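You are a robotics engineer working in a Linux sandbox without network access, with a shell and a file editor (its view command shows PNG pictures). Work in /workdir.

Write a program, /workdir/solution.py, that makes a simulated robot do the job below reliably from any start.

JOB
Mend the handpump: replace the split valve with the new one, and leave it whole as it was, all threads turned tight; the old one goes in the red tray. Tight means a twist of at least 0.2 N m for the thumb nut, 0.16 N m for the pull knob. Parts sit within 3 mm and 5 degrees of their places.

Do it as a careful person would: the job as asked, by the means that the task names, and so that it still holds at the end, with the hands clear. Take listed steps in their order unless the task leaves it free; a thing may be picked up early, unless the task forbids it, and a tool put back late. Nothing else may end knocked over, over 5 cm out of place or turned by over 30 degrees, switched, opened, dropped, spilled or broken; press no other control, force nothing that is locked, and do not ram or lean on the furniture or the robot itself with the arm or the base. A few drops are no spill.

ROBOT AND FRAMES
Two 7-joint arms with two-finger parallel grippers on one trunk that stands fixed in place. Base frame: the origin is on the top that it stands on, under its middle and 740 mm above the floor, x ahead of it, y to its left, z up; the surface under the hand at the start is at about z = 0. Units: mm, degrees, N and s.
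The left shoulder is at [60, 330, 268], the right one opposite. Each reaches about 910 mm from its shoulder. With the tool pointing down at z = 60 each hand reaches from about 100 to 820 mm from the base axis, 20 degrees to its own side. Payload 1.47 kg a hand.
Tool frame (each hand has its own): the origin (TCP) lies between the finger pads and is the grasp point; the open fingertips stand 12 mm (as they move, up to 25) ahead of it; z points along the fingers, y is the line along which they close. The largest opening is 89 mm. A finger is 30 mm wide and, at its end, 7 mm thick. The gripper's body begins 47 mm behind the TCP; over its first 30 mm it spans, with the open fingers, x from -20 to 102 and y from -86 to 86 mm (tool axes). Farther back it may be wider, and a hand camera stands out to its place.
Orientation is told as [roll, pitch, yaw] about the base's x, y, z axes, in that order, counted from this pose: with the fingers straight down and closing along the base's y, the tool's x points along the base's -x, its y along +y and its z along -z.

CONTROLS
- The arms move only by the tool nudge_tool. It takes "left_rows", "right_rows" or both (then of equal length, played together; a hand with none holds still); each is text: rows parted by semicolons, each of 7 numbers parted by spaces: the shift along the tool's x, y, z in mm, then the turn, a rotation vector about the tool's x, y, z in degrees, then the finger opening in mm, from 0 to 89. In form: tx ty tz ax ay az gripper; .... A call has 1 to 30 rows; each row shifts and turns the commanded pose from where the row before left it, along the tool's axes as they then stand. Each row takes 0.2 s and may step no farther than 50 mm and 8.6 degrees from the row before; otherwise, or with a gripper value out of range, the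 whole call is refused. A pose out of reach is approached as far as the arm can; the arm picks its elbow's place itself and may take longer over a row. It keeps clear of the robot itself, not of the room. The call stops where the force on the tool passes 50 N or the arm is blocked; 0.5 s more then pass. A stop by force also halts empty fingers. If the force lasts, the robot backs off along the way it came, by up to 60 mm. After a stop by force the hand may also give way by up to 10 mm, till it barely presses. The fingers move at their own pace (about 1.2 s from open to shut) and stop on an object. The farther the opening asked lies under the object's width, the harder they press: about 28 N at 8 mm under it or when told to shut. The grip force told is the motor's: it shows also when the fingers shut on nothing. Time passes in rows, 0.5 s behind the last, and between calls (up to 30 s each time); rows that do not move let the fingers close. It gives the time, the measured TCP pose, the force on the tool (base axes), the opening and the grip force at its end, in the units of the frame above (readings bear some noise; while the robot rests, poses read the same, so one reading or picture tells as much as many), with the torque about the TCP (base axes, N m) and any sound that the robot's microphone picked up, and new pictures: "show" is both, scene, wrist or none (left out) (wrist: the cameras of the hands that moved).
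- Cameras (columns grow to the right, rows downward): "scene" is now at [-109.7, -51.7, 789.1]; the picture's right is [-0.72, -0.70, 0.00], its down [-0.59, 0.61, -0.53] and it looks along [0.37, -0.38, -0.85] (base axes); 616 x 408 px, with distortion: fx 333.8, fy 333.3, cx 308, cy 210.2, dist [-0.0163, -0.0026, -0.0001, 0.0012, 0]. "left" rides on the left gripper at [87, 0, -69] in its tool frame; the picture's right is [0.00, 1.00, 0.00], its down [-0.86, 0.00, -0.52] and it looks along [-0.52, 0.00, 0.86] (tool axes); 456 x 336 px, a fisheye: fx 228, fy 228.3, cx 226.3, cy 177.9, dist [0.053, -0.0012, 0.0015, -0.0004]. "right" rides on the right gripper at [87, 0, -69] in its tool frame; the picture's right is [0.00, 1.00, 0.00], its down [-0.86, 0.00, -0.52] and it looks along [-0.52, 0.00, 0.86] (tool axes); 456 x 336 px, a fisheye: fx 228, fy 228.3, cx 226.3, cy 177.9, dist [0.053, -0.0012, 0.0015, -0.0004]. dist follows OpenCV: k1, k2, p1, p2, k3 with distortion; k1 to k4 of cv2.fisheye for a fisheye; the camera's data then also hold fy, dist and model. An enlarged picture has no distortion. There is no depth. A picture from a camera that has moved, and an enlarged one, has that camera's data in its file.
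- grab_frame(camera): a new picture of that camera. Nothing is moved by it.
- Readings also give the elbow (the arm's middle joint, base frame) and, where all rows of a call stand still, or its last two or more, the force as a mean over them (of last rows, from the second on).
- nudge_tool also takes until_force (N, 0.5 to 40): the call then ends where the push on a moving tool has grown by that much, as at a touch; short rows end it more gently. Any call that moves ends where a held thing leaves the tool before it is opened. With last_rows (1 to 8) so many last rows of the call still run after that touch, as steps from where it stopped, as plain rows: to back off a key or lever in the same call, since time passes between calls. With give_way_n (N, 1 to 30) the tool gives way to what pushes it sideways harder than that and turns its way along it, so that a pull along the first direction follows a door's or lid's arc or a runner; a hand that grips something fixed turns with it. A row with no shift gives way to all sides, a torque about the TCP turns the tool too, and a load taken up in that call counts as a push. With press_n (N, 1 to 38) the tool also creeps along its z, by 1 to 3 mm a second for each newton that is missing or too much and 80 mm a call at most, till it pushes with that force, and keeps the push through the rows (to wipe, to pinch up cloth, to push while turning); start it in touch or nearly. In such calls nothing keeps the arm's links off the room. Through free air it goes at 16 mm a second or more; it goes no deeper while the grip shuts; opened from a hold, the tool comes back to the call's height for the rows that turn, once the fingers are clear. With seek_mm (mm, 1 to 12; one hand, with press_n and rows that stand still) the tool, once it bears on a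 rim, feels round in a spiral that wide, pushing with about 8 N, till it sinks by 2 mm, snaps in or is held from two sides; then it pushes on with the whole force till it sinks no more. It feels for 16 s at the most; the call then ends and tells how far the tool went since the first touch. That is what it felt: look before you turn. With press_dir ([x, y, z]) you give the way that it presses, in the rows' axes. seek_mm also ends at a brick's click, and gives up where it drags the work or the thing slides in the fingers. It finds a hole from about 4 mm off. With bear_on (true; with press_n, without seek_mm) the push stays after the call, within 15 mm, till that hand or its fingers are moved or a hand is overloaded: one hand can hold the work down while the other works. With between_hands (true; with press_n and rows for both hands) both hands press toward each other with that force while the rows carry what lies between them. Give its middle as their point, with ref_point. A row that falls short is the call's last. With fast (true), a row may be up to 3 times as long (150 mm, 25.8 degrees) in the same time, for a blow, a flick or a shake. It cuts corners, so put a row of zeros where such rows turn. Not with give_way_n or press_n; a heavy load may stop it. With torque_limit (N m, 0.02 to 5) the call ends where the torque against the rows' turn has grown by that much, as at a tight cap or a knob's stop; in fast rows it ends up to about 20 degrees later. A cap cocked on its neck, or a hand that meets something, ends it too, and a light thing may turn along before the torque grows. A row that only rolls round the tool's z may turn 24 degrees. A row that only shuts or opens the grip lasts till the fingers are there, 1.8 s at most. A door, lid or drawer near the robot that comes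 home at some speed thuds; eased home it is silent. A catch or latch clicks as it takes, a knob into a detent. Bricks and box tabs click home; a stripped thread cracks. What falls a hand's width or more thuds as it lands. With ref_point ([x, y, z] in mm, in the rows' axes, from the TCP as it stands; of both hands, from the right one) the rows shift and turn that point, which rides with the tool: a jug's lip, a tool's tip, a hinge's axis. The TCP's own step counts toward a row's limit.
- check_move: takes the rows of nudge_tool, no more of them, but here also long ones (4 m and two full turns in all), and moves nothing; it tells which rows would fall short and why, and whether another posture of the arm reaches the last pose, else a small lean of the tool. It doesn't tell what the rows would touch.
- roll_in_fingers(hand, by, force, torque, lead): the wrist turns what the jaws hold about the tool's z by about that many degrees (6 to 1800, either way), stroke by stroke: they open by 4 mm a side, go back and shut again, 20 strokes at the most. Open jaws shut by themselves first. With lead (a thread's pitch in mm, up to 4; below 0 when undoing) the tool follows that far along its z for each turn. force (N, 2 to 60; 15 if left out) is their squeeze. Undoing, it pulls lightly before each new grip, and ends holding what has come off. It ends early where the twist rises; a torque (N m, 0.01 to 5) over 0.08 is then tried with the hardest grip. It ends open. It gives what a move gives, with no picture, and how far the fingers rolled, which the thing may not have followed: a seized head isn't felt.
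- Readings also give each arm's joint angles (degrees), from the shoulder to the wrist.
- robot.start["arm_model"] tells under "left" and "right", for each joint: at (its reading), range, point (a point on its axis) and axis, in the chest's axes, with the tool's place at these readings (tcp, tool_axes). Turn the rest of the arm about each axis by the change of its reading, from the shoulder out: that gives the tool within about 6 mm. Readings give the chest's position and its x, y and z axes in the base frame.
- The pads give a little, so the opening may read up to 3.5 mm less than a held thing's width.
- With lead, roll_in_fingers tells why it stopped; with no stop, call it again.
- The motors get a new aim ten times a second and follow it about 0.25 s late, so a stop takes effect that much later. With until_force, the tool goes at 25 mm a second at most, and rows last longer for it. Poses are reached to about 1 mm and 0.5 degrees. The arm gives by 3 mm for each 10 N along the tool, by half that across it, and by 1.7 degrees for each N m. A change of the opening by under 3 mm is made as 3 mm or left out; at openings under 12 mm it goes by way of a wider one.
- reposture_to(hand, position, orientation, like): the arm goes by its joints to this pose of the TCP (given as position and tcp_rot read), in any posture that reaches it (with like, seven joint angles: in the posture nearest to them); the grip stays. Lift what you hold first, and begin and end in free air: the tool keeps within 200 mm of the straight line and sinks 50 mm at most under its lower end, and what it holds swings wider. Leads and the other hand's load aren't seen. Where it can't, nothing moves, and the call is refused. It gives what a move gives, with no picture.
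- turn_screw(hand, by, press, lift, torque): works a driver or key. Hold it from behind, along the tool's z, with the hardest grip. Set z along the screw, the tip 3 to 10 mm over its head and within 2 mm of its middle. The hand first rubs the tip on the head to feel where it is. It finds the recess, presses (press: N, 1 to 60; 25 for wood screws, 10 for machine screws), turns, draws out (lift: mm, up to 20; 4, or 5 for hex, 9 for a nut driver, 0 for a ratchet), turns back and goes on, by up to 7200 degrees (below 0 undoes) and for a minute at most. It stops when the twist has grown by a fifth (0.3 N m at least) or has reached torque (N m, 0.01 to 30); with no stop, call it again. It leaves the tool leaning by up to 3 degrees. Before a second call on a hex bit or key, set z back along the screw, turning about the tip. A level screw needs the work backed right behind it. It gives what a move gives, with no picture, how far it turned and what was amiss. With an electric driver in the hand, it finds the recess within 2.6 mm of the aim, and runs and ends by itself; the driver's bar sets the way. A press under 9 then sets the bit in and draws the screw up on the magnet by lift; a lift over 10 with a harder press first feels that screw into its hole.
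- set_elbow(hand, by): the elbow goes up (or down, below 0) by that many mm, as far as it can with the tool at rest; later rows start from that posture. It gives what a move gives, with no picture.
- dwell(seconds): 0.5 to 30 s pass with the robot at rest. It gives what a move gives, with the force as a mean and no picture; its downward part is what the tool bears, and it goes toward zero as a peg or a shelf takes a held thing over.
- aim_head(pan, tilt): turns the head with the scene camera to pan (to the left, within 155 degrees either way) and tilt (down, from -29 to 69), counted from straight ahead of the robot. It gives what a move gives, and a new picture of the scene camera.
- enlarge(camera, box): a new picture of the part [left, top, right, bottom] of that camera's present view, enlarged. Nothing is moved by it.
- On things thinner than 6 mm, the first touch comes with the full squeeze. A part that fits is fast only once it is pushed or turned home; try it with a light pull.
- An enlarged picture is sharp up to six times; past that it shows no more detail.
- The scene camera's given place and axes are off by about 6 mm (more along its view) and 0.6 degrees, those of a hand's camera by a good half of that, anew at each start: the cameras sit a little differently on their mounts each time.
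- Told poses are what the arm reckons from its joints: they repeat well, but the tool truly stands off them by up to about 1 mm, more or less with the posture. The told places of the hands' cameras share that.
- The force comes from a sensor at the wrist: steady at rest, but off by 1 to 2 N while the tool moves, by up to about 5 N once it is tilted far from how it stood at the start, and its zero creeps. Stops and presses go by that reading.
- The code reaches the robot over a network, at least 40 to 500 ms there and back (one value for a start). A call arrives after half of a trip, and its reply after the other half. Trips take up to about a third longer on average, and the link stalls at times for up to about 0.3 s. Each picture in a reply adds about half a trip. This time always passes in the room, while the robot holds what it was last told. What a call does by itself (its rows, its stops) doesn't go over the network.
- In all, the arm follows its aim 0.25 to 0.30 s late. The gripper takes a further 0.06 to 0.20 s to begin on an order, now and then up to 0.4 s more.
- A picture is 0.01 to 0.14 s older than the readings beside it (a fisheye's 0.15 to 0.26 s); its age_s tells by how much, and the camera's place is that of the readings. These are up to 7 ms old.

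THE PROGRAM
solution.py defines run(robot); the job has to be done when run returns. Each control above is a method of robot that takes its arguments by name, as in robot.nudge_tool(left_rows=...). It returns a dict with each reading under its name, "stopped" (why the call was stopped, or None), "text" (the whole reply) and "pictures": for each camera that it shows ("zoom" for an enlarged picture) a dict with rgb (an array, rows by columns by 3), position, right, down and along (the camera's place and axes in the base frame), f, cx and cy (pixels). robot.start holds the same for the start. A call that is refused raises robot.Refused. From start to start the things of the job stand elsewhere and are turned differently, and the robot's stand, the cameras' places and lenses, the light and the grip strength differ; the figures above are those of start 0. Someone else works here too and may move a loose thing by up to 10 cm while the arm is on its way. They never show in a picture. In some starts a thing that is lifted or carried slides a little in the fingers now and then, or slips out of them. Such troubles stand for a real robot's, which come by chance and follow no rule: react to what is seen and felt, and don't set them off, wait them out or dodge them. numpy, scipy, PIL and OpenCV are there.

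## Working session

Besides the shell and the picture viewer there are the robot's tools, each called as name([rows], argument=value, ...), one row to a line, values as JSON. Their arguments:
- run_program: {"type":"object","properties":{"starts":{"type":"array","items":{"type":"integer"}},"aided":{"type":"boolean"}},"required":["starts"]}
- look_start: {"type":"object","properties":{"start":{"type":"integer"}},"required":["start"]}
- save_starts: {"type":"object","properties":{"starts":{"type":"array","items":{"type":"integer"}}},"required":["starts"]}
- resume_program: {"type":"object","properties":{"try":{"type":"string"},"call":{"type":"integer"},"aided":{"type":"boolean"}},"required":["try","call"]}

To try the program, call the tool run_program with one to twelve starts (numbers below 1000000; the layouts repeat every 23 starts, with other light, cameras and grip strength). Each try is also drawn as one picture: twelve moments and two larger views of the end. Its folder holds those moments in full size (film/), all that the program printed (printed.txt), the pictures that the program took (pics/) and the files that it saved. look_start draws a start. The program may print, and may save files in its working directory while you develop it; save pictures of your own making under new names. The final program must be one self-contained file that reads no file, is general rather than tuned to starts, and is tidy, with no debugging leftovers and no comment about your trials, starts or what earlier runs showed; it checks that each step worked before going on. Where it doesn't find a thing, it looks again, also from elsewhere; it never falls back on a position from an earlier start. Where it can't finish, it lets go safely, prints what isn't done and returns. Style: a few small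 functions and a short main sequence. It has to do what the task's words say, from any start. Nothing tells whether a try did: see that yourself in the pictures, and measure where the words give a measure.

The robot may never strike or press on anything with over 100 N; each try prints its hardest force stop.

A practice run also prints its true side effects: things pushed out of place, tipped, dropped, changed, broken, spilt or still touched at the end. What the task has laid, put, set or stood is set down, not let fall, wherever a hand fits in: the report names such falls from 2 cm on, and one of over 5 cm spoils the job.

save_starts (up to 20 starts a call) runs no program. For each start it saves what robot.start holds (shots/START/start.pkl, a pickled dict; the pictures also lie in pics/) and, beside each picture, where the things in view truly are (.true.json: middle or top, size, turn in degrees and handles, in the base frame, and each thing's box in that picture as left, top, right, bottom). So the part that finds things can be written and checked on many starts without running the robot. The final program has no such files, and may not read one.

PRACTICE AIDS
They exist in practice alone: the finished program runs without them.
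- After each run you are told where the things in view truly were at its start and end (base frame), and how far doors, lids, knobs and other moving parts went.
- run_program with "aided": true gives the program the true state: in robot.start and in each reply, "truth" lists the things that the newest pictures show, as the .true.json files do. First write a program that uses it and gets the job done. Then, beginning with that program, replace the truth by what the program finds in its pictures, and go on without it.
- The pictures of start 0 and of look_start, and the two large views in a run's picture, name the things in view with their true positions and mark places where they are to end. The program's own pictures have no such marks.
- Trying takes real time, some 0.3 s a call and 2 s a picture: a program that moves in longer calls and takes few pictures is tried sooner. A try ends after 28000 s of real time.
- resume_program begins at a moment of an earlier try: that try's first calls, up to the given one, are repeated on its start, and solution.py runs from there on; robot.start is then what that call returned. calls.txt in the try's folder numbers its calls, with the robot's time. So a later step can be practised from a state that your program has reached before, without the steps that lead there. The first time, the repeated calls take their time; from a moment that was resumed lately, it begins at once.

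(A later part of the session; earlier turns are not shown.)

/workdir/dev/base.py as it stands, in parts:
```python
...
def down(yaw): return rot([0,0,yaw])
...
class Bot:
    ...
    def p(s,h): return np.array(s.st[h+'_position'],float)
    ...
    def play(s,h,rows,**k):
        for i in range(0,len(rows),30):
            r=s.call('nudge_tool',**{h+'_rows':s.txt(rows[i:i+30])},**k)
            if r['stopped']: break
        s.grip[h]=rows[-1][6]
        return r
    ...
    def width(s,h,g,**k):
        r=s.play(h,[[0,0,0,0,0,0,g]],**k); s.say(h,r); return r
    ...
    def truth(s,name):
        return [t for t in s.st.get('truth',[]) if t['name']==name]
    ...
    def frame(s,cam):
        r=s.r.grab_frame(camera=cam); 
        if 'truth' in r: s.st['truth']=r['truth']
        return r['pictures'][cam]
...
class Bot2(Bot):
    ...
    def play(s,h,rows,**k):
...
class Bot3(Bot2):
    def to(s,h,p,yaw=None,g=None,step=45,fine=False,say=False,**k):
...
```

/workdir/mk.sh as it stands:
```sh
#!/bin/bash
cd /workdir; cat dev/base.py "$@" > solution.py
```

resume_program(try="016_start2", call=201, aided=true)

```text
start 2: the program ran to its end; ended at 639 s after 87 calls; force stops 0; side effects: lift nut is still touched; lift knob is still touched; picture: runs/017_start2/film.png
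truly, at the start (base frame, mm): new valve middle [230.0, -87.0, 10.0], turned 90.0 degrees; pump barrel middle [180.0, 30.0, 62.0], turned -90.0 degrees; spout head middle [158.0, 30.0, 111.0], turned -90.0 degrees; red gasket middle [180.0, 30.0, 136.0], turned -90.0 degrees; guide plate middle [180.0, 30.0, 151.0], turned -90.0 degrees; thumb nut middle [180.0, 82.0, 155.0], turned -90.0 degrees; thumb nut middle [180.0, -22.0, 155.0], turned -90.0 degrees; pull knob middle [180.0, 30.0, 197.0], turned -90.0 degrees; red tray top [111.0, -170.0, 4.0], turned -10.0 degrees; leaflet middle [445.0, 280.0, 133.0], turned -83.0 degrees
truly, at the end (base frame, mm): pump barrel middle [179.0, 29.0, 62.0], turned -89.0 degrees; spout head middle [159.0, 30.0, 111.0], turned -89.0 degrees; red gasket middle [180.0, 30.0, 137.0], turned -89.0 degrees; guide plate middle [179.0, 31.0, 152.0], turned -90.0 degrees; thumb nut middle [180.0, 82.0, 154.0], turned -26.0 degrees; thumb nut middle [171.0, 159.0, 8.0], turned -158.0 degrees; pull knob middle [179.0, 31.0, 197.0], turned -90.0 degrees; split valve middle [329.0, -120.0, 10.0], turned 3.0 degrees; red tray top [111.0, -170.0, 4.0], turned -10.0 degrees; red tray middle [111.0, -170.0, 12.0], turned -10.0 degrees; leaflet middle [445.0, 280.0, 133.0], turned -83.0 degrees; comb frame middle [220.0, 474.0, 60.0], turned -90.0 degrees; comb frame middle [220.0, 510.0, 60.0], turned -90.0 degrees
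 0.02 None sim 1.6
    [('thumb nut', [180.0, 82.0, 162.0], 64.0, 0), ('thumb nut', [171.0, 159.0, 8.0], -158.0, 0)]
2 [180.6, 82.4, 182.4] 42.0 F [3.6, 2.9, 0.7] T 0.02 None sim 1.7
3 [180.3, 82.6, 182.0] 42.0 F [3.1, 0.8, 0.1] T 0.02 None sim 1.6
4 [180.2, 82.4, 181.6] 42.0 F [-0.2, -0.4, 0.0] T 0.01 None sim 1.6
5 [180.3, 82.4, 181.9] 41.8 F [0.8, -0.4, 0.0] T 0.02 None sim 1.6
6 [180.4, 82.1, 181.0] 42.0 F [2.5, 0.8, 0.0] T 0.02 None sim 1.6
7 [180.4, 82.3, 180.5] 42.0 F [2.5, 0.5, 0.2] T 0.01 None sim 1.6
8 [180.3, 82.4, 180.5] 41.8 F [2.8, 0.9, 0.0] T 0.02 None sim 1.6
    [('thumb nut', [180.0, 82.0, 159.0], 154.0, 0), ('thumb nut', [171.0, 159.0, 8.0], -158.0, 0)]
9 [180.3, 82.5, 180.1] 42.0 F [2.3, 1.1, 0.2] T 0.02 None sim 1.6
10 [180.5, 82.7, 180.1] 41.8 F [3.7, 4.0, 1.4] T 0.02 None sim 1.6
11 [180.7, 82.3, 178.7] 41.7 F [3.1, 1.1, 0.2] T 0.02 None sim 1.6
12 [180.4, 82.4, 179.4] 41.7 F [2.6, 2.2, 2.5] T 0.02 None sim 1.6
13 [180.5, 82.4, 178.2] 41.9 F [3.9, 4.5, 0.5] T 0.02 None sim 1.6
14 [180.3, 82.3, 178.2] 41.8 F [2.8, 1.3, 2.5] T 0.02 None sim 1.6
15 [180.2, 82.1, 177.5] 41.8 F [3.9, 0.8, 0.0] T 0.02 None sim 1.6
16 [180.4, 82.5, 177.7] 41.6 F [3.0, 1.0, 2.6] T 0.02 None sim 1.5
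17 [180.1, 82.1, 176.4] 42.0 F [3.1, 0.6, 0.3] T 0.0 None sim 2.0
18 [180.5, 82.4, 176.9] 41.8 F [3.3, 3.1, 1.3] T 0.01 None sim 1.6
19 [180.6, 82.6, 176.2] 41.8 F [3.4, 3.4, 1.0] T 0.02 None sim 1.6
20 [180.2, 82.3, 175.7] 41.8 F [0.7, -1.1, 0.4] T -0.03 None sim 1.7
21 [180.2, 82.3, 175.3] 42.0 F [0.0, -1.1, 0.4] T -0.03 None sim 1.6
22 [180.0, 82.1, 174.8] 41.7 F [-0.6, -0.8, 0.3] T -0.01 None sim 1.7
23 [180.0, 82.4, 174.5] 41.8 F [-0.3, -0.1, 0.7] T -0.02 None sim 1.6
24 [180.5, 82.5, 173.9] 42.1 F [3.4, 3.7, 0.4] T 0.03 None sim 2.1
25 [180.6, 82.6, 173.4] 41.9 F [3.7, 3.6, 0.2] T 0.02 None sim 1.6
26 [180.6, 82.6, 172.9] 42.2 F [0.6, -0.3, 0.6] T 0.0 stopped in row 4 (left hand): the torque grew by the amount asked; the commanded pose is now the measured one sim 2.5
ight_joint angles: [-31.0, 11.8, -4.9, 55.9, 1.3, 112.2, -5.4]
right_elbow: [153.0, -391.0, 544.0]
left joints allow a turn about the tool's z of: [170.0, -310.0]
chest position: [0.1, -0.1, 267.9]
chest axes: [[1.0, 0.0, 0.0], [0.0, 1.0, 0.0], [0.0, 0.0, 1.0]]
head pan, tilt: [-2.3, 70.1]
stopped in row 4 (left hand): the torque grew by the amount asked; the commanded pose is now the measured one
    [('thumb nut', [180.0, 82.0, 154.0], -26.0, 0), ('thumb nut', [171.0, 159.0, 8.0], -158.0, 0)]
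```

```bash
cd /workdir; head -c 4600 runs/017*/printed.txt | sed 's/stopped in row.*/STOP/'; tail -1 runs/017*/calls.txt
```

```text
(0) [ 0.   0.7 -0.4] 459.5 l [177.3, 30.7, 329.6] [-0.4, 0.1, -0.1] e [ 0.   0.3 -0.2] F [0.3, 0.2, -8.0] T [-0.01, 0.04, 0.0] w 39.2 
(0) [-0.5  0.1  0.5] 462.9 l [176.8, 30.5, 305.5] [-0.4, 0.1, -0.1] e [-0.2  0.1  0.2] F [0.3, 0.0, -8.1] T [0.01, 0.07, 0.0] w 39.2 
    [('pump plunger', [180.0, 30.0, 213.0], -90.0, 1), ('spout head', [158.0, 30.0, 162.0], -89.0, 1), ('red gasket', [180.0, 30.0, 187.0], -89.0, 1), ('guide plate', [180.0, 30.0, 202.0], -90.0, 1), ('pull knob', [178.0, 30.0, 295.0], -90.0, 1)]
(0) [-0.2 -0.   1.1] 466.7 l [176.9, 30.4, 281.1] [-0.4, 0.1, -0.1] e [-0.1 -0.   0.5] F [0.4, 0.0, -7.6] T [0.0, 0.08, -0.02] w 39.2 
(0) [-0.4 -0.3  0.2] 469.0 l [176.6, 30.1, 265.2] [-0.3, 0.1, -0.1] e [-0.2 -0.2  0.1] F [0.7, 0.0, -8.1] T [0.04, 0.12, -0.02] w 39.2 
(0) [ 0.3 -0.4  4.8] 471.4 l [177.1, 29.9, 254.8] [-0.3, 0.1, -0.1] e [ 0.3 -0.4  0. ] F [0.3, 0.3, -6.3] T [0.02, 0.04, 0.0] w 39.2 STOP
    [('pump plunger', [180.0, 30.0, 162.0], -90.0, 1), ('spout head', [158.0, 30.0, 111.0], -89.0, 0), ('red gasket', [180.0, 30.0, 137.0], -89.0, 0), ('guide plate', [180.0, 30.0, 151.0], -90.0, 0), ('pull knob', [178.0, 30.0, 244.0], -90.0, 1)]
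(0) [ 0.4 -0.3  4.7] 473.4 l [177.2, 30.0, 254.7] [-0.2, 0.1, -0.1] e [ 0.4 -0.3  0. ] F [0.3, 0.3, -6.9] T [0.06, 0.06, -0.01] w 39.2 STOP
    [('pump plunger', [180.0, 30.0, 162.0], -90.0, 1), ('spout head', [158.0, 30.0, 111.0], -90.0, 0), ('red gasket', [180.0, 30.0, 136.0], -90.0, 0), ('guide plate', [180.0, 30.0, 151.0], -90.0, 0), ('pull knob', [178.0, 30.0, 244.0], -90.0, 1)]
(0) [ 0.5 -0.3 29.8] 475.0 l [177.3, 30.0, 254.8] [-0.3, 0.1, -0.1] e [ 0.5 -0.3  0. ] F [0.8, 0.1, -7.0] T [0.05, 0.1, -0.01] w 39.2 STOP
(0) [ 0.6 -0.3 54.6] 476.3 l [177.4, 30.0, 254.6] [-0.3, 0.1, -0.1] e [ 0.6 -0.3  0. ] F [0.4, 0.0, -6.4] T [0.0, 0.05, 0.0] w 39.2 STOP
    [('pump plunger', [180.0, 30.0, 162.0], -90.0, 1), ('spout head', [159.0, 30.0, 111.0], -90.0, 0), ('red gasket', [180.0, 30.0, 136.0], -90.0, 0), ('guide plate', [180.0, 30.0, 151.0], -90.0, 0), ('pull knob', [178.0, 30.0, 243.0], -90.0, 1)]
478.0 l [177.4, 30.0, 254.5] [-0.3, 0.1, -0.1] e [ 0.6 -0.3 -0.1] F [0.3, -0.2, 0.2] T [0.02, 0.05, 0.0] w 59.5 
    [('pump plunger', [179.0, 30.0, 115.0], -90.0, 1), ('spout head', [159.0, 30.0, 111.0], -90.0, 0), ('red gasket', [180.0, 30.0, 136.0], -90.0, 0), ('guide plate', [180.0, 30.0, 151.0], -90.0, 0), ('pull knob', [181.0, 30.0, 197.0], -90.0, 1)]
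(0) [-0.7  0.5  0.3] 490.4 l [118.3, 149.5, 31.3] [0.2, 0.5, 90.1] e [-0.3  0.2  0.1] F [0.4, 0.1, 0.2] T [-0.01, 0.06, 0.0] w 39.5 
492.0 l [118.3, 149.6, 31.3] [0.2, 0.5, 90.1] e [-0.3  0.3  0.1] F [0.3, 0.1, 0.3] T [-0.01, 0.08, 0.0] w 23.5 
    [('thumb nut', [181.0, 82.0, 228.0], -109.0, 1), ('thumb nut', [171.0, 159.0, 8.0], -158.0, 0)]
(1) [ 0.2 -0.1  0.2] 499.5 l [180.2, 81.9, 203.2] [0.2, 0.1, 137.8] e [ 0. -0.  0.] F [0.2, 0.0, -0.1] T [-0.01, 0.03, 0.0] w 23.5 
(0) [ 0.1  0.2 10.1] 502.6 l [180.1, 82.2, 185.1] [0.2, 0.1, 137.8] e [0.  0.2 0. ] F [0.1, -0.1, 0.6] T [0.05, 0.02, -0.01] w 23.5 STOP
    [('thumb nut', [180.0, 82.0, 162.0], -109.0, 0), ('thumb nut', [171.0, 159.0, 8.0], -158.0, 0)]
0 [180.3, 82.2, 184.8] 41.7 F [-0.2, 1.8, 5.5] T 0.02 None sim 1.6
1 [180.5, 82.4, 183.2] 41.8 F [3.9, 3.9, 0.5] T 0.02 None sim 1.6
    [('thumb nut', [180.0, 82.0, 162.0], 64.0, 0), ('thumb nut', [171.0, 159.0, 8.0], -158.0, 0)]
2 [180.6, 82.4, 182.4] 42.0 F [3.6, 2.9, 0.7] T 0.02 None sim 1.7
3 [180.3, 82.6, 182.0] 42.0 F [3.1, 0.8, 0.1] T 0.02 None sim 1.6
4 [180.2, 82.4, 181.6] 42.0 F [-0.2, -0.4, 0.0] T 0.01 None sim 1.6
5 [180.3, 82.4, 181.9] 41.8 F [0.8, -0.4, 0.0] T 0.02 None sim 1.6
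6 [180.4, 82.1, 181.0] 42.0 F [2.5, 0.8, 0.0] T 0.02 None sim 1.6
7 [180.4, 82.3, 180.5] 42.0 F [2.5, 0.5, 0.2] T 0.01 None sim 1.6
8 [180.3, 82.4, 180.5] 41.8 F [2.8, 0.9, 0.0] T 0.02 None sim 1.6
    [('thumb nut', [180.0, 82.0, 159.0], 154.0, 0), ('thumb nut', [171.0, 159.0, 8.0], -158.0, 0)]
9 [180.3, 82.5, 180.1] 42.0 F [2.3, 1.1, 0.2] T 0.02 None sim 1.6
10 [180.5, 82.7, 180.1] 41.8 F [3.7, 4.0, 1.4] T 0.02288 638.5 s grab_frame
```

```bash
cd /workdir; cat > dev/e13.py <<'E'
def run(robot):
    b=Bot3(robot)
    P=np.array([180,30,0.]); h='left'; b.grip[h]=15
    b.cmd[h]=(b.p(h),down(b.st[h+'_tcp_rot'][2]))
    def Z(xy,z): return np.array([xy[0],xy[1],z],float)
    N=P+[0,52,0]
    def ramp(steps,name):
        for d in steps:
            g=b.grip[h]
            r=b.play(h,[[0,0,0,0,0,d,g]]+[[0,0,0,0,0,0,g]]*3);t=b.st
            b.frame(h)
            print(d,t[h+'_tcp_rot'][2],'T',t[h+'_ft_torque'][2],t[h+'_finger_force'],[x['yaw'] for n in name for x in b.truth(n) if x['centre'][2]>50],[l for l in r['text'].split('\n') if 'heard' in l or 'mean' in l])
    b.width(h,33)
    b.to(h,Z(N,178),115,fine=True,say=True)
    b.width(h,0)
    ramp([0,3,3,3,3,3,3,3,5,5,5,-2,-2],['thumb nut'])
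    b.width(h,33)
    b.to(h,Z(N,270),g=60)
    b.to(h,Z(P,270),90)
    b.to(h,Z(P,208),step=15,fine=True,say=True)
    b.width(h,0)
    ramp([0,3,3,3,3,3,3,3,3,5,5,-3,-3,-3,-3,-3,-3],['pull knob','pump plunger','guide plate'])
E
./mk.sh dev/e13.py
```

```text
(no output)
```

resume_program(try="017_start2", call=288, aided=true)

```text
start 2: the program ran to its end; ended at 715 s after 71 calls; force stops 0; side effects: lift knob is still touched; picture: runs/018_start2/film.png
truly, at the start (base frame, mm): new valve middle [230.0, -87.0, 10.0], turned 90.0 degrees; pump barrel middle [180.0, 30.0, 62.0], turned -90.0 degrees; spout head middle [158.0, 30.0, 111.0], turned -90.0 degrees; red gasket middle [180.0, 30.0, 136.0], turned -90.0 degrees; guide plate middle [180.0, 30.0, 151.0], turned -90.0 degrees; thumb nut middle [180.0, 82.0, 155.0], turned -90.0 degrees; thumb nut middle [180.0, -22.0, 155.0], turned -90.0 degrees; pull knob middle [180.0, 30.0, 197.0], turned -90.0 degrees; red tray top [111.0, -170.0, 4.0], turned -10.0 degrees; leaflet middle [445.0, 280.0, 133.0], turned -83.0 degrees
truly, at the end (base frame, mm): pump barrel middle [179.0, 29.0, 62.0], turned -90.0 degrees; spout head middle [159.0, 30.0, 111.0], turned -90.0 degrees; red gasket middle [180.0, 30.0, 137.0], turned -90.0 degrees; guide plate middle [180.0, 31.0, 153.0], turned -90.0 degrees; thumb nut middle [180.0, 82.0, 154.0], turned -56.0 degrees; thumb nut middle [171.0, 159.0, 8.0], turned -158.0 degrees; pull knob middle [180.0, 33.0, 197.0], turned -79.0 degrees; split valve middle [329.0, -120.0, 10.0], turned 3.0 degrees; red tray top [111.0, -170.0, 4.0], turned -10.0 degrees; red tray middle [111.0, -170.0, 12.0], turned -10.0 degrees; leaflet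 middle [445.0, 280.0, 133.0], turned -83.0 degrees
0.39]', 'right_mean force: [0.03, 0.17, -0.59]']
-2 83.2 T -0.02 27.3 [-58.0] ['left_mean force: [0.27, -0.22, 0.17]', 'right_mean force: [0.03, 0.15, -0.59]']
671.2 l [179.9, 82.3, 177.3] [-0.2, 0.1, 83.2] e [ 0.1  0.3 -0.5] F [0.5, 0.0, 0.0] T [-0.02, 0.07, -0.01] w 33.2 
(3) [ 0.   0.2 -0.8] 678.6 l [180.0, 30.2, 207.2] [-0.2, -0.1, 90.0] e [ 0.   0.  -0.2] F [0.4, 0.2, 0.4] T [-0.04, 0.06, -0.01] w 60.5 
680.7 l [180.0, 30.2, 207.4] [-0.2, -0.1, 90.0] e [0. 0. 0.] F [0.3, 0.3, 0.8] T [-0.05, 0.05, -0.01] w 39.2 
0 90.0 T -0.01 26.9 [-90.0, -90.0] ['left_mean force: [0.32, 0.15, 0.77]', 'right_mean force: [0.11, 0.13, -0.61]']
3 87.5 T 0.14 27.6 [-92.0, -90.0] ['left_mean force: [-0.3, 0.15, 0.68]', 'right_mean force: [0.07, 0.12, -0.6]']
3 84.9 T 0.37 27.3 [-95.0, -90.0] ['left_mean force: [-0.6, 0.42, 0.31]', 'right_mean force: [0.08, 0.09, -0.59]']
3 81.8 T 0.32 27.4 [-95.0, -90.0] ['left_mean force: [-0.13, 0.44, 0.45]', 'right_mean force: [0.07, 0.08, -0.61]']
3 78.5 T 0.31 26.9 [-95.0, -90.0] ['left_mean force: [-0.52, -0.6, 0.15]', 'right_mean force: [0.09, 0.07, -0.61]']
3 75.8 T 0.4 27.0 [-95.0, -90.0] ['left_mean force: [-0.38, -0.42, 0.19]', 'right_mean force: [0.09, 0.08, -0.6]']
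3 73.0 T 0.47 26.8 [-96.0, -91.0] ['left_mean force: [-0.35, -0.3, 0.01]', 'right_mean force: [0.15, 0.09, -0.61]']
3 70.1 T 0.49 27.3 [-96.0, -91.0] ['left_mean force: [-0.41, 0.27, 0.45]', 'right_mean force: [0.12, 0.1, -0.63]']
3 67.0 T 0.46 27.2 [-96.0, -91.0] ['left_mean force: [-0.43, -0.05, 0.16]', 'right_mean force: [0.12, 0.08, -0.63]']
5 61.7 T 0.43 27.4 [-96.0, -91.0] ['left_mean force: [-2.56, -0.42, 0.37]', 'right_mean force: [0.09, 0.09, -0.62]']
5 56.7 T 0.46 26.8 [-96.0, -91.0] ['left_mean force: [-3.11, 0.02, 0.08]', 'right_mean force: [0.09, 0.13, -0.59]']
-3 59.0 T 0.07 26.8 [-93.0, -90.0] ['left_mean force: [-2.21, 0.06, 0.3]', 'right_mean force: [0.09, 0.11, -0.63]']
-3 62.1 T -0.02 26.0 [-90.0, -90.0] ['left_mean force: [-0.69, -0.55, -0.2]', 'right_mean force: [0.08, 0.1, -0.63]']
-3 64.8 T -0.1 26.9 [-88.0, -90.0] ['left_mean force: [0.31, -0.55, 0.21]', 'right_mean force: [0.09, 0.1, -0.6]']
-3 67.8 T -0.27 26.8 [-85.0, -90.0] ['left_mean force: [-2.36, -1.27, -0.03]', 'right_mean force: [0.06, 0.13, -0.63]']
-3 70.4 T -0.27 27.3 [-82.0, -90.0] ['left_mean force: [-0.52, -1.07, 0.27]', 'right_mean force: [0.05, 0.16, -0.62]']
-3 73.6 T -0.27 26.7 [-79.0, -90.0] ['left_mean force: [-2.55, 0.32, 0.0]', 'right_mean force: [0.02, 0.15, -0.63]']
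```

```bash
cd /workdir; head -17 runs/018*/printed.txt | sed "s/\['left_mean.*//"; grep -c heard runs/018*/printed.txt
```

```text
639.9 l [180.9, 82.6, 173.0] [-0.2, 0.1, 42.2] e [0.  0.1 0. ] F [0.6, -0.1, 0.3] T [0.02, 0.09, 0.0] w 32.8 
(0) [-0.3  0.  -0.2] 642.7 l [179.7, 82.0, 177.8] [-0.3, 0.1, 115.1] e [-0.1  0.  -0. ] F [0.4, -0.2, 0.1] T [0.02, 0.06, -0.01] w 32.8 
644.3 l [179.8, 82.2, 177.5] [-0.4, 0.1, 115.0] e [ 0.   0.2 -0.3] F [2.2, 0.6, 0.2] T [0.04, 0.09, 0.0] w 25.2 
0 115.0 T 0.01 28.0 [-26.0] 
3 112.2 T -0.03 27.5 [-29.0] 
3 109.1 T 0.01 28.1 [-32.0] 
3 106.1 T -0.02 28.4 [-35.0] 
3 103.1 T -0.03 27.1 [-38.0] 
3 100.0 T 0.03 27.6 [-41.0] 
3 97.4 T 0.01 28.1 [-44.0] 
3 94.1 T -0.01 27.8 [-47.0] 
5 89.2 T 0.0 27.5 [-52.0] 
5 84.2 T 0.01 27.9 [-57.0] 
5 79.0 T 0.01 28.4 [-62.0] 
-2 81.1 T -0.03 28.3 [-60.0] 
-2 83.2 T -0.02 27.3 [-58.0] 
671.2 l [179.9, 82.3, 177.3] [-0.2, 0.1, 83.2] e [ 0.1  0.3 -0.5] F [0.5, 0.0, 0.0] T [-0.02, 0.07, -0.01] w 33.2 
0
```

```bash
cd /workdir; ls; cat dev/base.py; ls runs
```

```text
dev
lib_show.py
mk.sh
mont.py
pics
runs
shots
solution.py
start0
t1.py
view
import numpy as np, cv2, json, pickle, time
from scipy.spatial.transform import Rotation as Rot
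R0=np.diag([-1.,1.,-1.])
def rot(rpy): return Rot.from_euler('xyz',rpy,degrees=True).as_matrix()@R0
def rpy_of(R): return Rot.from_matrix(R@R0).as_euler('xyz',degrees=True)
def down(yaw): return rot([0,0,yaw])
def look_R(z,x):
    z=np.array(z,float);z/=np.linalg.norm(z);x=np.array(x,float);x=x-z*(x@z);x/=np.linalg.norm(x)
    return np.c_[x,np.cross(z,x),z]
class Bot:
    def __init__(s,robot):
        s.r=robot; s.st=dict(robot.start); s.grip={h:min(89,round(s.st[h+'_width']+.2)) for h in('left','right')}
    def call(s,name,**k):
        r=getattr(s.r,name)(**k); s.st.update({a:b for a,b in r.items()}); return r
    def p(s,h): return np.array(s.st[h+'_position'],float)
    def R(s,h): return rot(s.st[h+'_tcp_rot'])
    def rows(s,h,p=None,R=None,g=None,step=45,astep=8,n=None,p0=None,Ra=None):
        p0=s.p(h) if p0 is None else p0; Ra=s.R(h) if Ra is None else Ra
        p=p0 if p is None else np.array(p,float); R=Ra if R is None else R
        g=s.grip[h] if g is None else g
        rv=Rot.from_matrix(Ra.T@R).as_rotvec()
        n=n or int(max(1,np.ceil(np.linalg.norm(p-p0)/step),np.ceil(np.degrees(np.linalg.norm(rv))/astep)))
        out=[]
        for i in range(n):
            Ri=Ra@Rot.from_rotvec(rv*i/n).as_matrix()
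            out.append([*(Ri.T@(p-p0)/n),*np.degrees(rv/n),g])
        return out
    @staticmethod
    def txt(rows): return '; '.join(' '.join('%.3f'%v for v in r) for r in rows)
    def play(s,h,rows,**k):
        for i in range(0,len(rows),30):
            r=s.call('nudge_tool',**{h+'_rows':s.txt(rows[i:i+30])},**k)
            if r['stopped']: break
        s.grip[h]=rows[-1][6]
        return r
    def go(s,h,p=None,R=None,g=None,step=45,astep=8,n=None,**k):
        r=s.play(h,s.rows(h,p,R,g,step,astep,n),**k); s.say(h,r); return r
    def width(s,h,g,**k):
        r=s.play(h,[[0,0,0,0,0,0,g]],**k); s.say(h,r); return r
    def say(s,h,r=None):
        t=s.st
        print('t',t['t'],h,t[h+'_position'],t[h+'_tcp_rot'],'F',t[h+'_contact_force'],'T',t[h+'_ft_torque'],'w',t[h+'_width'],t[h+'_finger_force'],'q',t[h+'_joint angles'],'| stopped:',r and r['stopped'],s.extra(r))
    @staticmethod
    def extra(r):
        if not r: return ''
        return ' // '.join(l for l in r['text'].split('\n') if not l.startswith(('t:','left_','right_','chest','head pan')))
    def truth(s,name):
        return [t for t in s.st.get('truth',[]) if t['name']==name]
    def zoom(s,cam,box): return s.r.enlarge(camera=cam,box=[int(b) for b in box])['pictures']['zoom']
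    def frame(s,cam):
        r=s.r.grab_frame(camera=cam); 
        if 'truth' in r: s.st['truth']=r['truth']
        return r['pictures'][cam]
def project(pic,P):
    d=np.asarray(P,float)-np.array(pic['position'])
    x,y,z=d@np.array(pic['right']),d@np.array(pic['down']),d@np.array(pic['along'])
    f=pic['f'];fy=pic.get('fy',f)
    if pic.get('model')=='fisheye':
        r=np.hypot(x,y)+1e-9;th=np.arctan2(r,z);k=pic['dist']
        td=th*(1+k[0]*th**2+k[1]*th**4+k[2]*th**6+k[3]*th**8);u,v=x/r*td,y/r*td
    else:
        u,v=x/z,y/z
        if 'dist' in pic:
            k=pic['dist'];r2=u*u+v*v;a=1+k[0]*r2+k[1]*r2**2+k[4]*r2**3
            u,v=u*a+2*k[2]*u*v+k[3]*(r2+2*u*u),v*a+k[2]*(r2+2*v*v)+2*k[3]*u*v
    return np.stack([pic['cx']+f*u,pic['cy']+fy*v],-1)
def zoom_at(b,cam,pic,P,half):
    u,v=project(pic,P);H,W=pic['rgb'].shape[:2]
    return b.zoom(cam,[max(0,u-half),max(0,v-half*H/W),min(W,u+half),min(H,v+half*H/W)])
def cam_pose(C,target,flip=True):
    C=np.array(C,float);a=np.array(target,float)-C;a/=np.linalg.norm(a)
    d=np.array([0,0,-1.]);d=d-a*(a@d);d/=np.linalg.norm(d)
    if flip:d=-d
    z=.856*a-.517*d;x=-.517*a-.856*d
    R=look_R(z,x)
    return C-87*R[:,0]+69*R[:,2],R
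class Bot2(Bot):
    def __init__(s,robot):
        super().__init__(robot); s.cmd={h:(s.p(h),s.R(h)) for h in('left','right')}; s.quiet=False
    def sync(s,h): s.cmd[h]=(s.p(h),s.R(h))
    def play(s,h,rows,**k):
        p,R=s.cmd[h]
        for r in rows:
            p=p+R@np.array(r[:3]); R=R@Rot.from_rotvec(r[3:6],degrees=True).as_matrix()
        p0,Ra=s.cmd[h]
        r=super().play(h,rows,**k)
        s.cmd[h]=(p,R)
        if r['stopped'] or 'out of reach' in r['text'] or 'press_n' in k:
            d=p-p0
            if np.allclose(R,Ra,atol=1e-4) and np.linalg.norm(d)>.01: s.cmd[h]=(p0+d*((s.p(h)-p0)@d)/(d@d),R)
            else: s.cmd[h]=(p0,down(s.st[h+'_tcp_rot'][2]))
        return r
    def go(s,h,p=None,R=None,g=None,step=45,astep=8,n=None,hold=0,**k):
        rows=s.rows(h,p,R,g,step,astep,n,*s.cmd[h])
        r=s.play(h,rows+[[0]*6+[rows[-1][6]]]*hold,**k); s.say(h,r); return r
    def by(s,h,d,**k): return s.go(h,s.cmd[h][0]+d,**k)
    def say(s,h,r=None):
        if s.quiet: return
        t=s.st;p,R=s.cmd[h]
        ex=[l for l in (r['text'].split('\n') if r else []) if not l.startswith(('t:','left_','right_','chest','head pan','left joints','right joints'))]
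        print(t['t'],h[0],t[h+'_position'],t[h+'_tcp_rot'],'e',np.round(s.p(h)-p,1),'F',t[h+'_contact_force'],'T',t[h+'_ft_torque'],'w',t[h+'_width'],' / '.join(x[:110] for x in ex))
    def tr(s,cam,*names):
        pic=s.frame(cam); print('   ',[(t['name'],t['centre'],t['yaw'],t['tilt']) for t in s.st['truth'] if 'centre' in t and any(n in t['name'] for n in names)]); return pic

class Bot3(Bot2):
    def to(s,h,p,yaw=None,g=None,step=45,fine=False,say=False,**k):
        q=s.quiet; s.quiet=True
        R=s.cmd[h][1] if yaw is None else down(yaw)
        for i in range(4 if fine else 1):
            r=s.go(h,p,R,g=g,step=step,**k)
            if r['stopped'] and 'until_force' in k: break
            e=s.p(h)-s.cmd[h][0]
            if 'out of reach' in r['text'] or r['stopped']: s.quiet=q; s.say(h,r); raise RuntimeError('blocked')
            s.cmd[h]=(s.cmd[h][0]+e*(.8 if fine else .5),s.cmd[h][1])
            if np.linalg.norm(e)<.4: break
        s.quiet=q
        if say: print('(%d)'%i,np.round(s.p(h)-p,1),end=' '); s.say(h,r)
        return r
003_start2
004_start2
005_start2
006_start2
007_start2
008_start2
009_start2
010_start2
011_start13
012_start2
013_start13
014_start13
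015_start2
016_start2
017_start2
018_start2
```

```bash
cd /workdir; cat dev/e10.py; echo ------; cat dev/e6.py; echo -----; cat dev/e11.py; echo -----; cat dev/e12.py; echo ----; cat dev/e13.py; cat shots/2/pics/000_scene.true.json | head -c 3000
```

```text
BASE={'left':np.array([60,330.]),'right':np.array([60,-330.])}
def wrap(a): return (a+180)%360-180
def phi(h,p,yaw):
    d=np.array(p[:2])-BASE[h]; return wrap(yaw-np.degrees(np.arctan2(d[1],d[0]))-180)
def polar_path(h,p0,f0,p1,f1,n=None):
    a=[np.array(p[:2])-BASE[h] for p in(p0,p1)]
    r=[np.linalg.norm(x) for x in a];az=[np.degrees(np.arctan2(x[1],x[0])) for x in a]
    n=n or 6
    out=[]
    for t in np.linspace(0,1,n+1)[1:]:
        A=az[0]+t*(az[1]-az[0]);rr=r[0]+t*(r[1]-r[0])
        out.append((np.r_[BASE[h]+rr*np.array([np.cos(np.radians(A)),np.sin(np.radians(A))]),p0[2]+t*(p1[2]-p0[2])],A+180+f0+t*(f1-f0)))
    return out
def rows_of(p,yaw,way,g):
    out=[]
    for q,y in way:
        out.append([*(down(yaw).T@(np.array(q)-p)),0,0,-wrap(y-yaw),g]);p,yaw=np.array(q,float),y
    return out
def run(robot):
    b=Bot2(robot)
    HOME={'left':[330,480,420],'right':[330,-480,420]}
    AWAY={'left':[130,640,420],'right':[130,-640,420]}
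    def to(h,p,f):
        way=polar_path(h,b.p(h),phi(h,b.p(h),b.st[h+'_tcp_rot'][2]),p,f,45)
        r=b.play(h,rows_of(b.p(h),b.st[h+'_tcp_rot'][2],way,60)); b.sync(h)
        r=b.call('set_elbow',hand=h,by=200); print(h,b.p(h),b.st[h+'_joint angles'],b.st[h+'_elbow'],b.extra(r)[:150])
    def chk(h,p,yaw,zs,swing=0):
        f=phi(h,p,yaw); p0=b.p(h);y0=b.st[h+'_tcp_rot'][2]
        way=polar_path(h,p0,phi(h,p0,y0),[*p,zs[0]],f)
        way+=[([*p,z],yaw) for z in zs[1:]]
        if swing: way+=[([*p,zs[-1]],yaw+s) for s in(swing,-swing,swing,-swing)]
        t=robot.check_move(**{h+'_rows':b.txt(rows_of(p0,y0,way,34))})['text']
        return '%d(f%d):'%(wrap(yaw),f)+('ok' if 'every row' in t else t.split('short: ')[1].replace('the arm would meet ','').replace('another posture of the arm reaches the last pose','AP')[:90])
    for h,o in(('right','left'),('left','right')):
        to(o,AWAY[o],0); to(h,HOME[h],0)
        for name,P,Y in(('A',(177,-205),-45),('B',(247,-276),-45),('C',(180,30),-90),('D',(134,-35),45),('E',(64,-106),45),('F',(120,-30),90),('G',(64,-177),45)):
            u=np.array([np.cos(np.radians(Y)),np.sin(np.radians(Y))])
            print(h,name)
            for s in(1,-1): print('   nut',s,*[chk(h,np.array(P)+52*s*u,Y+k,[300,176],48) for k in(0,180)],sep=' | ')
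            print('   valve',*[chk(h,P,Y+k,[300,150,56]) for k in(33,-33,147,213)],sep=' | ')
------
def run(robot):
    b=Bot(robot)
    t0=time.time()
    P=np.array([180,30,0.]); N=P+[0,-52,0]
    h='left'
    G,O=15,33
    b.grip[h]=G
    def park(xy):
        b.go(h,b.p(h)+[0,0,30],step=5)
        b.go(h,b.p(h)+[0,0,50])
        b.go(h,[*xy,270],down(0))
        b.frame('left')
        b.go(h,[*xy,45])
        b.go(h,[*xy,15],step=3,until_force=3)
        b.width(h,45)
        b.go(h,[*xy,270])
    park((120,150))
    b.go(h,N+[0,0,250],down(90-48),g=34)
    b.go(h,N+[0,0,176],down(90-48),step=15)
    for i in range(40):
        rows=[] if i==0 else [[0,0,0,0,0,0,O],[0,0,1.5,0,0,24,O]]+[[0,0,0,0,0,24,O]]*3
        rows+=[[0,0,0,0,0,0,G],[0,0,-1.5-.083,0,0,-24,G]]+[[0,0,-.083,0,0,-24,G]]*3
        s=b.st['t']
        r=b.play(h,rows);t=b.st
        print(i,t[h+'_position'],t[h+'_tcp_rot'],'F',t[h+'_contact_force'],t[h+'_width'],r['stopped'],'sim',round(b.st['t']-s,1))
        if r['stopped']: break
        if t[h+'_contact_force'][2]>-1.5:
            r=b.play(h,[[0,0,-2.5,0,0,0,G]]+[[0,0,0,0,0,0,G]]*2); print('  pull',b.st[h+'_contact_force'])
            if b.st[h+'_contact_force'][2]>-2: break
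            b.play(h,[[0,0,2.5,0,0,0,G]])
    park((170,160))
    b.go(h,P+[0,0,270],down(0),g=56)
    b.go(h,P+[0,0,213],down(0),step=15)
    b.width(h,20)
    pic=b.frame('right')
    for k in range(7):
        b.go(h,b.p(h)+[0,0,20],step=4,until_force=15)
        pic=b.frame('right')
        print([(t['name'],t['centre'],t['yaw'],t['tilt']) for t in b.st['truth'] if t['name'] in('pump plunger','spout head','red gasket','guide plate','pull knob','pump barrel')])
        if k in(1,3,5,6): zoom_at(b,'right',pic,P+[0,0,100+15*k],100)
    print(time.time()-t0)
-----
def run(robot):
    b=Bot3(robot)
    P=np.array([180,30,0.]); h='left'; b.grip[h]=5
    b.cmd[h]=(b.p(h),down(57))
    def Z(xy,z): return np.array([xy[0],xy[1],z],float)
    r=b.call('reposture_to',hand='right',position=[450,-600,500],orientation=[0,0,150]); b.sync('right'); b.say('right',r)
    b.to(h,[330,-120,240],150)
    b.to(h,[330,-120,50])
    b.to(h,[330,-120,30],step=2,until_force=3,say=True)
    b.width(h,30)
    b.to(h,[330,-120,220])
    b.to(h,[230,-87,220],160,g=40)
    b.to(h,[230,-87,50],step=25,fine=True,say=True)
    b.to(h,[230,-87,36],step=7,say=True)
    b.width(h,5)
    b.to(h,[230,-87,240])
    b.to(h,Z(P,240),57,fine=True,say=True)
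    b.to(h,Z(P,75),step=10,fine=True,say=True)
    b.to(h,Z(P,55),step=2,until_force=3,say=True)
    b.width(h,26)
    b.to(h,Z(P,240),step=20)
    b.tr(h,'valve')
    b.to(h,[299,30,240],90,g=70)
    b.to(h,[299,30,76],step=25,fine=True,say=True)
    b.width(h,40)
    b.to(h,[299,30,260])
    b.to(h,Z(P,260),57)
    pic=b.tr(h,'barrel'); zoom_at(b,h,pic,Z(P,200),100)
    b.to(h,Z(P,120),step=15,fine=True,say=True)
    b.to(h,Z(P,98),step=2,until_force=6,say=True)
    b.width(h,66)
    b.to(h,Z(P,260),step=25)
    b.tr(h,'barrel')
    b.to(h,[272,190,260],0,g=60)
    b.to(h,[272,190,165],step=20,fine=True,say=True)
    b.width(h,20)
    b.to(h,[272,190,185],step=4,say=True)
    b.to(h,[272,190,360],step=20)
    b.to(h,Z(P,360),step=15)
    b.to(h,Z(P,335),step=10,fine=True,say=True)
    pic=b.tr(h,'head','gasket','plate','plunger','knob'); zoom_at(b,h,pic,Z(P,200),70)
-----
def run(robot):
    b=Bot3(robot)
    P=np.array([180,30,0.]); h='left'; b.grip[h]=20
    b.cmd[h]=(b.p(h),down(0))
    def Z(xy,z): return np.array([xy[0],xy[1],z],float)
    names=('head','gasket','plate','plunger','knob')
    b.to(h,[177.3,30,330],step=10,say=True)
    for z in(305,280,265,250,250,225,200):
        b.to(h,Z(b.cmd[h][0],z),step=2,until_force=4,say=True,hold=0)
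        if z in(305,250,200): b.tr(h,*names)
    b.width(h,60)
    b.to(h,Z(P,280))
    b.tr(h,*names)
    G,O=15,33
    N=P+[0,52,0]
    b.to(h,[119,149,280],90,g=40)
    b.to(h,[119,149,45],step=25,fine=True)
    b.to(h,[119,149,31],step=7,say=True)
    b.width(h,G)
    b.to(h,[119,149,250])
    b.to(h,Z(N,250),138)
    pic=b.tr(h,'nut'); zoom_at(b,h,pic,Z(N,210),60)
    b.to(h,Z(N,203),step=10,fine=True,say=True)
    b.to(h,Z(N,175),step=2,until_force=4,say=True)
    b.tr(h,'nut')
    for i in range(34):
        rows=[[0,0,0,0,0,0,G],[0,0,1.5,0,0,0,G]] if i==0 else [[0,0,0,0,0,0,O]]+[[0,0,0,0,0,-24,O]]*4+[[0,0,0,0,0,0,G]]
        b.play(h,rows)
        s=b.st['t']; y0=b.st[h+'_tcp_rot'][2]
        r=b.play(h,[[0,0,.083,0,0,24,G]]*4,torque_limit=.12);t=b.st
        print(i,t[h+'_position'],t[h+'_tcp_rot'][2],'F',t[h+'_contact_force'],'T',t[h+'_ft_torque'][2],r['stopped'],'sim',round(b.st['t']-s,1))
        if i in(1,8): b.tr(h,'nut')
        if r['stopped']: print(r['text'][-400:]); break
    b.tr(h,'nut')
----
def run(robot):
    b=Bot3(robot)
    P=np.array([180,30,0.]); h='left'; b.grip[h]=15
    b.cmd[h]=(b.p(h),down(b.st[h+'_tcp_rot'][2]))
    def Z(xy,z): return np.array([xy[0],xy[1],z],float)
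    N=P+[0,52,0]
    def ramp(steps,name):
        for d in steps:
            g=b.grip[h]
            r=b.play(h,[[0,0,0,0,0,d,g]]+[[0,0,0,0,0,0,g]]*3);t=b.st
            b.frame(h)
            print(d,t[h+'_tcp_rot'][2],'T',t[h+'_ft_torque'][2],t[h+'_finger_force'],[x['yaw'] for n in name for x in b.truth(n) if x['centre'][2]>50],[l for l in r['text'].split('\n') if 'heard' in l or 'mean' in l])
    b.width(h,33)
    b.to(h,Z(N,178),115,fine=True,say=True)
    b.width(h,0)
    ramp([0,3,3,3,3,3,3,3,5,5,5,-2,-2],['thumb nut'])
    b.width(h,33)
    b.to(h,Z(N,270),g=60)
    b.to(h,Z(P,270),90)
    b.to(h,Z(P,208),step=15,fine=True,say=True)
    b.width(h,0)
    ramp([0,3,3,3,3,3,3,3,3,5,5,-3,-3,-3,-3,-3,-3],['pull knob','pump plunger','guide plate'])
{"time_s": 0.0, "things": [{"name": "new valve", "centre": [230.0, -87.0, 10.0], "size": [52.0, 52.0, 19.0], "yaw": 90.0, "tilt": 0, "foot_top_z": [0.0, 19.0], "box": [322, 186, 338, 202]}, {"name": "pump barrel", "centre": [180.0, 30.0, 62.0], "size": [52.0, 52.0, 68.0], "yaw": -90.0, "tilt": 0, "foot_top_z": [28.0, 96.0], "box": [285, 204, 302, 214]}, {"name": "spout head", "centre": [158.0, 30.0, 111.0], "size": [127.0, 103.0, 45.0], "yaw": -90.0, "tilt": 0, "foot_top_z": [89.0, 134.0], "box": [269, 194, 315, 222]}, {"name": "red gasket", "centre": [180.0, 30.0, 136.0], "size": [59.0, 59.0, 5.0], "yaw": -90.0, "tilt": 0, "foot_top_z": [134.0, 139.0]}, {"name": "guide plate", "centre": [180.0, 30.0, 151.0], "size": [127.0, 60.0, 24.0], "yaw": -90.0, "tilt": 0, "foot_top_z": [139.0, 163.0], "box": [268, 182, 315, 202]}, {"name": "thumb nut", "centre": [180.0, 82.0, 155.0], "size": [25.0, 25.0, 16.0], "yaw": -90.0, "tilt": 0, "foot_top_z": [147.0, 163.0], "box": [265, 184, 276, 195]}, {"name": "thumb nut", "centre": [180.0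, -22.0, 155.0], "size": [25.0, 25.0, 16.0], "yaw": -90.0, "tilt": 0, "foot_top_z": [147.0, 163.0], "box": [305, 183, 316, 194]}, {"name": "pull knob", "centre": [180.0, 30.0, 197.0], "size": [40.0, 40.0, 47.0], "yaw": -90.0, "tilt": 0, "foot_top_z": [173.0, 220.0], "box": [281, 173, 298, 191]}, {"name": "red tray", "top": [111.0, -170.0, 4.0], "size": [112.0, 88.0], "yaw": -10.0}, {"name": "leaflet", "centre": [445.0, 280.0, 133.0], "size": [420.0, 193.0, 265.0], "yaw": -83.0, "tilt": 0, "foot_top_z": [0.0, 265.0], "box": [108, 56, 284, 174]}]}
```

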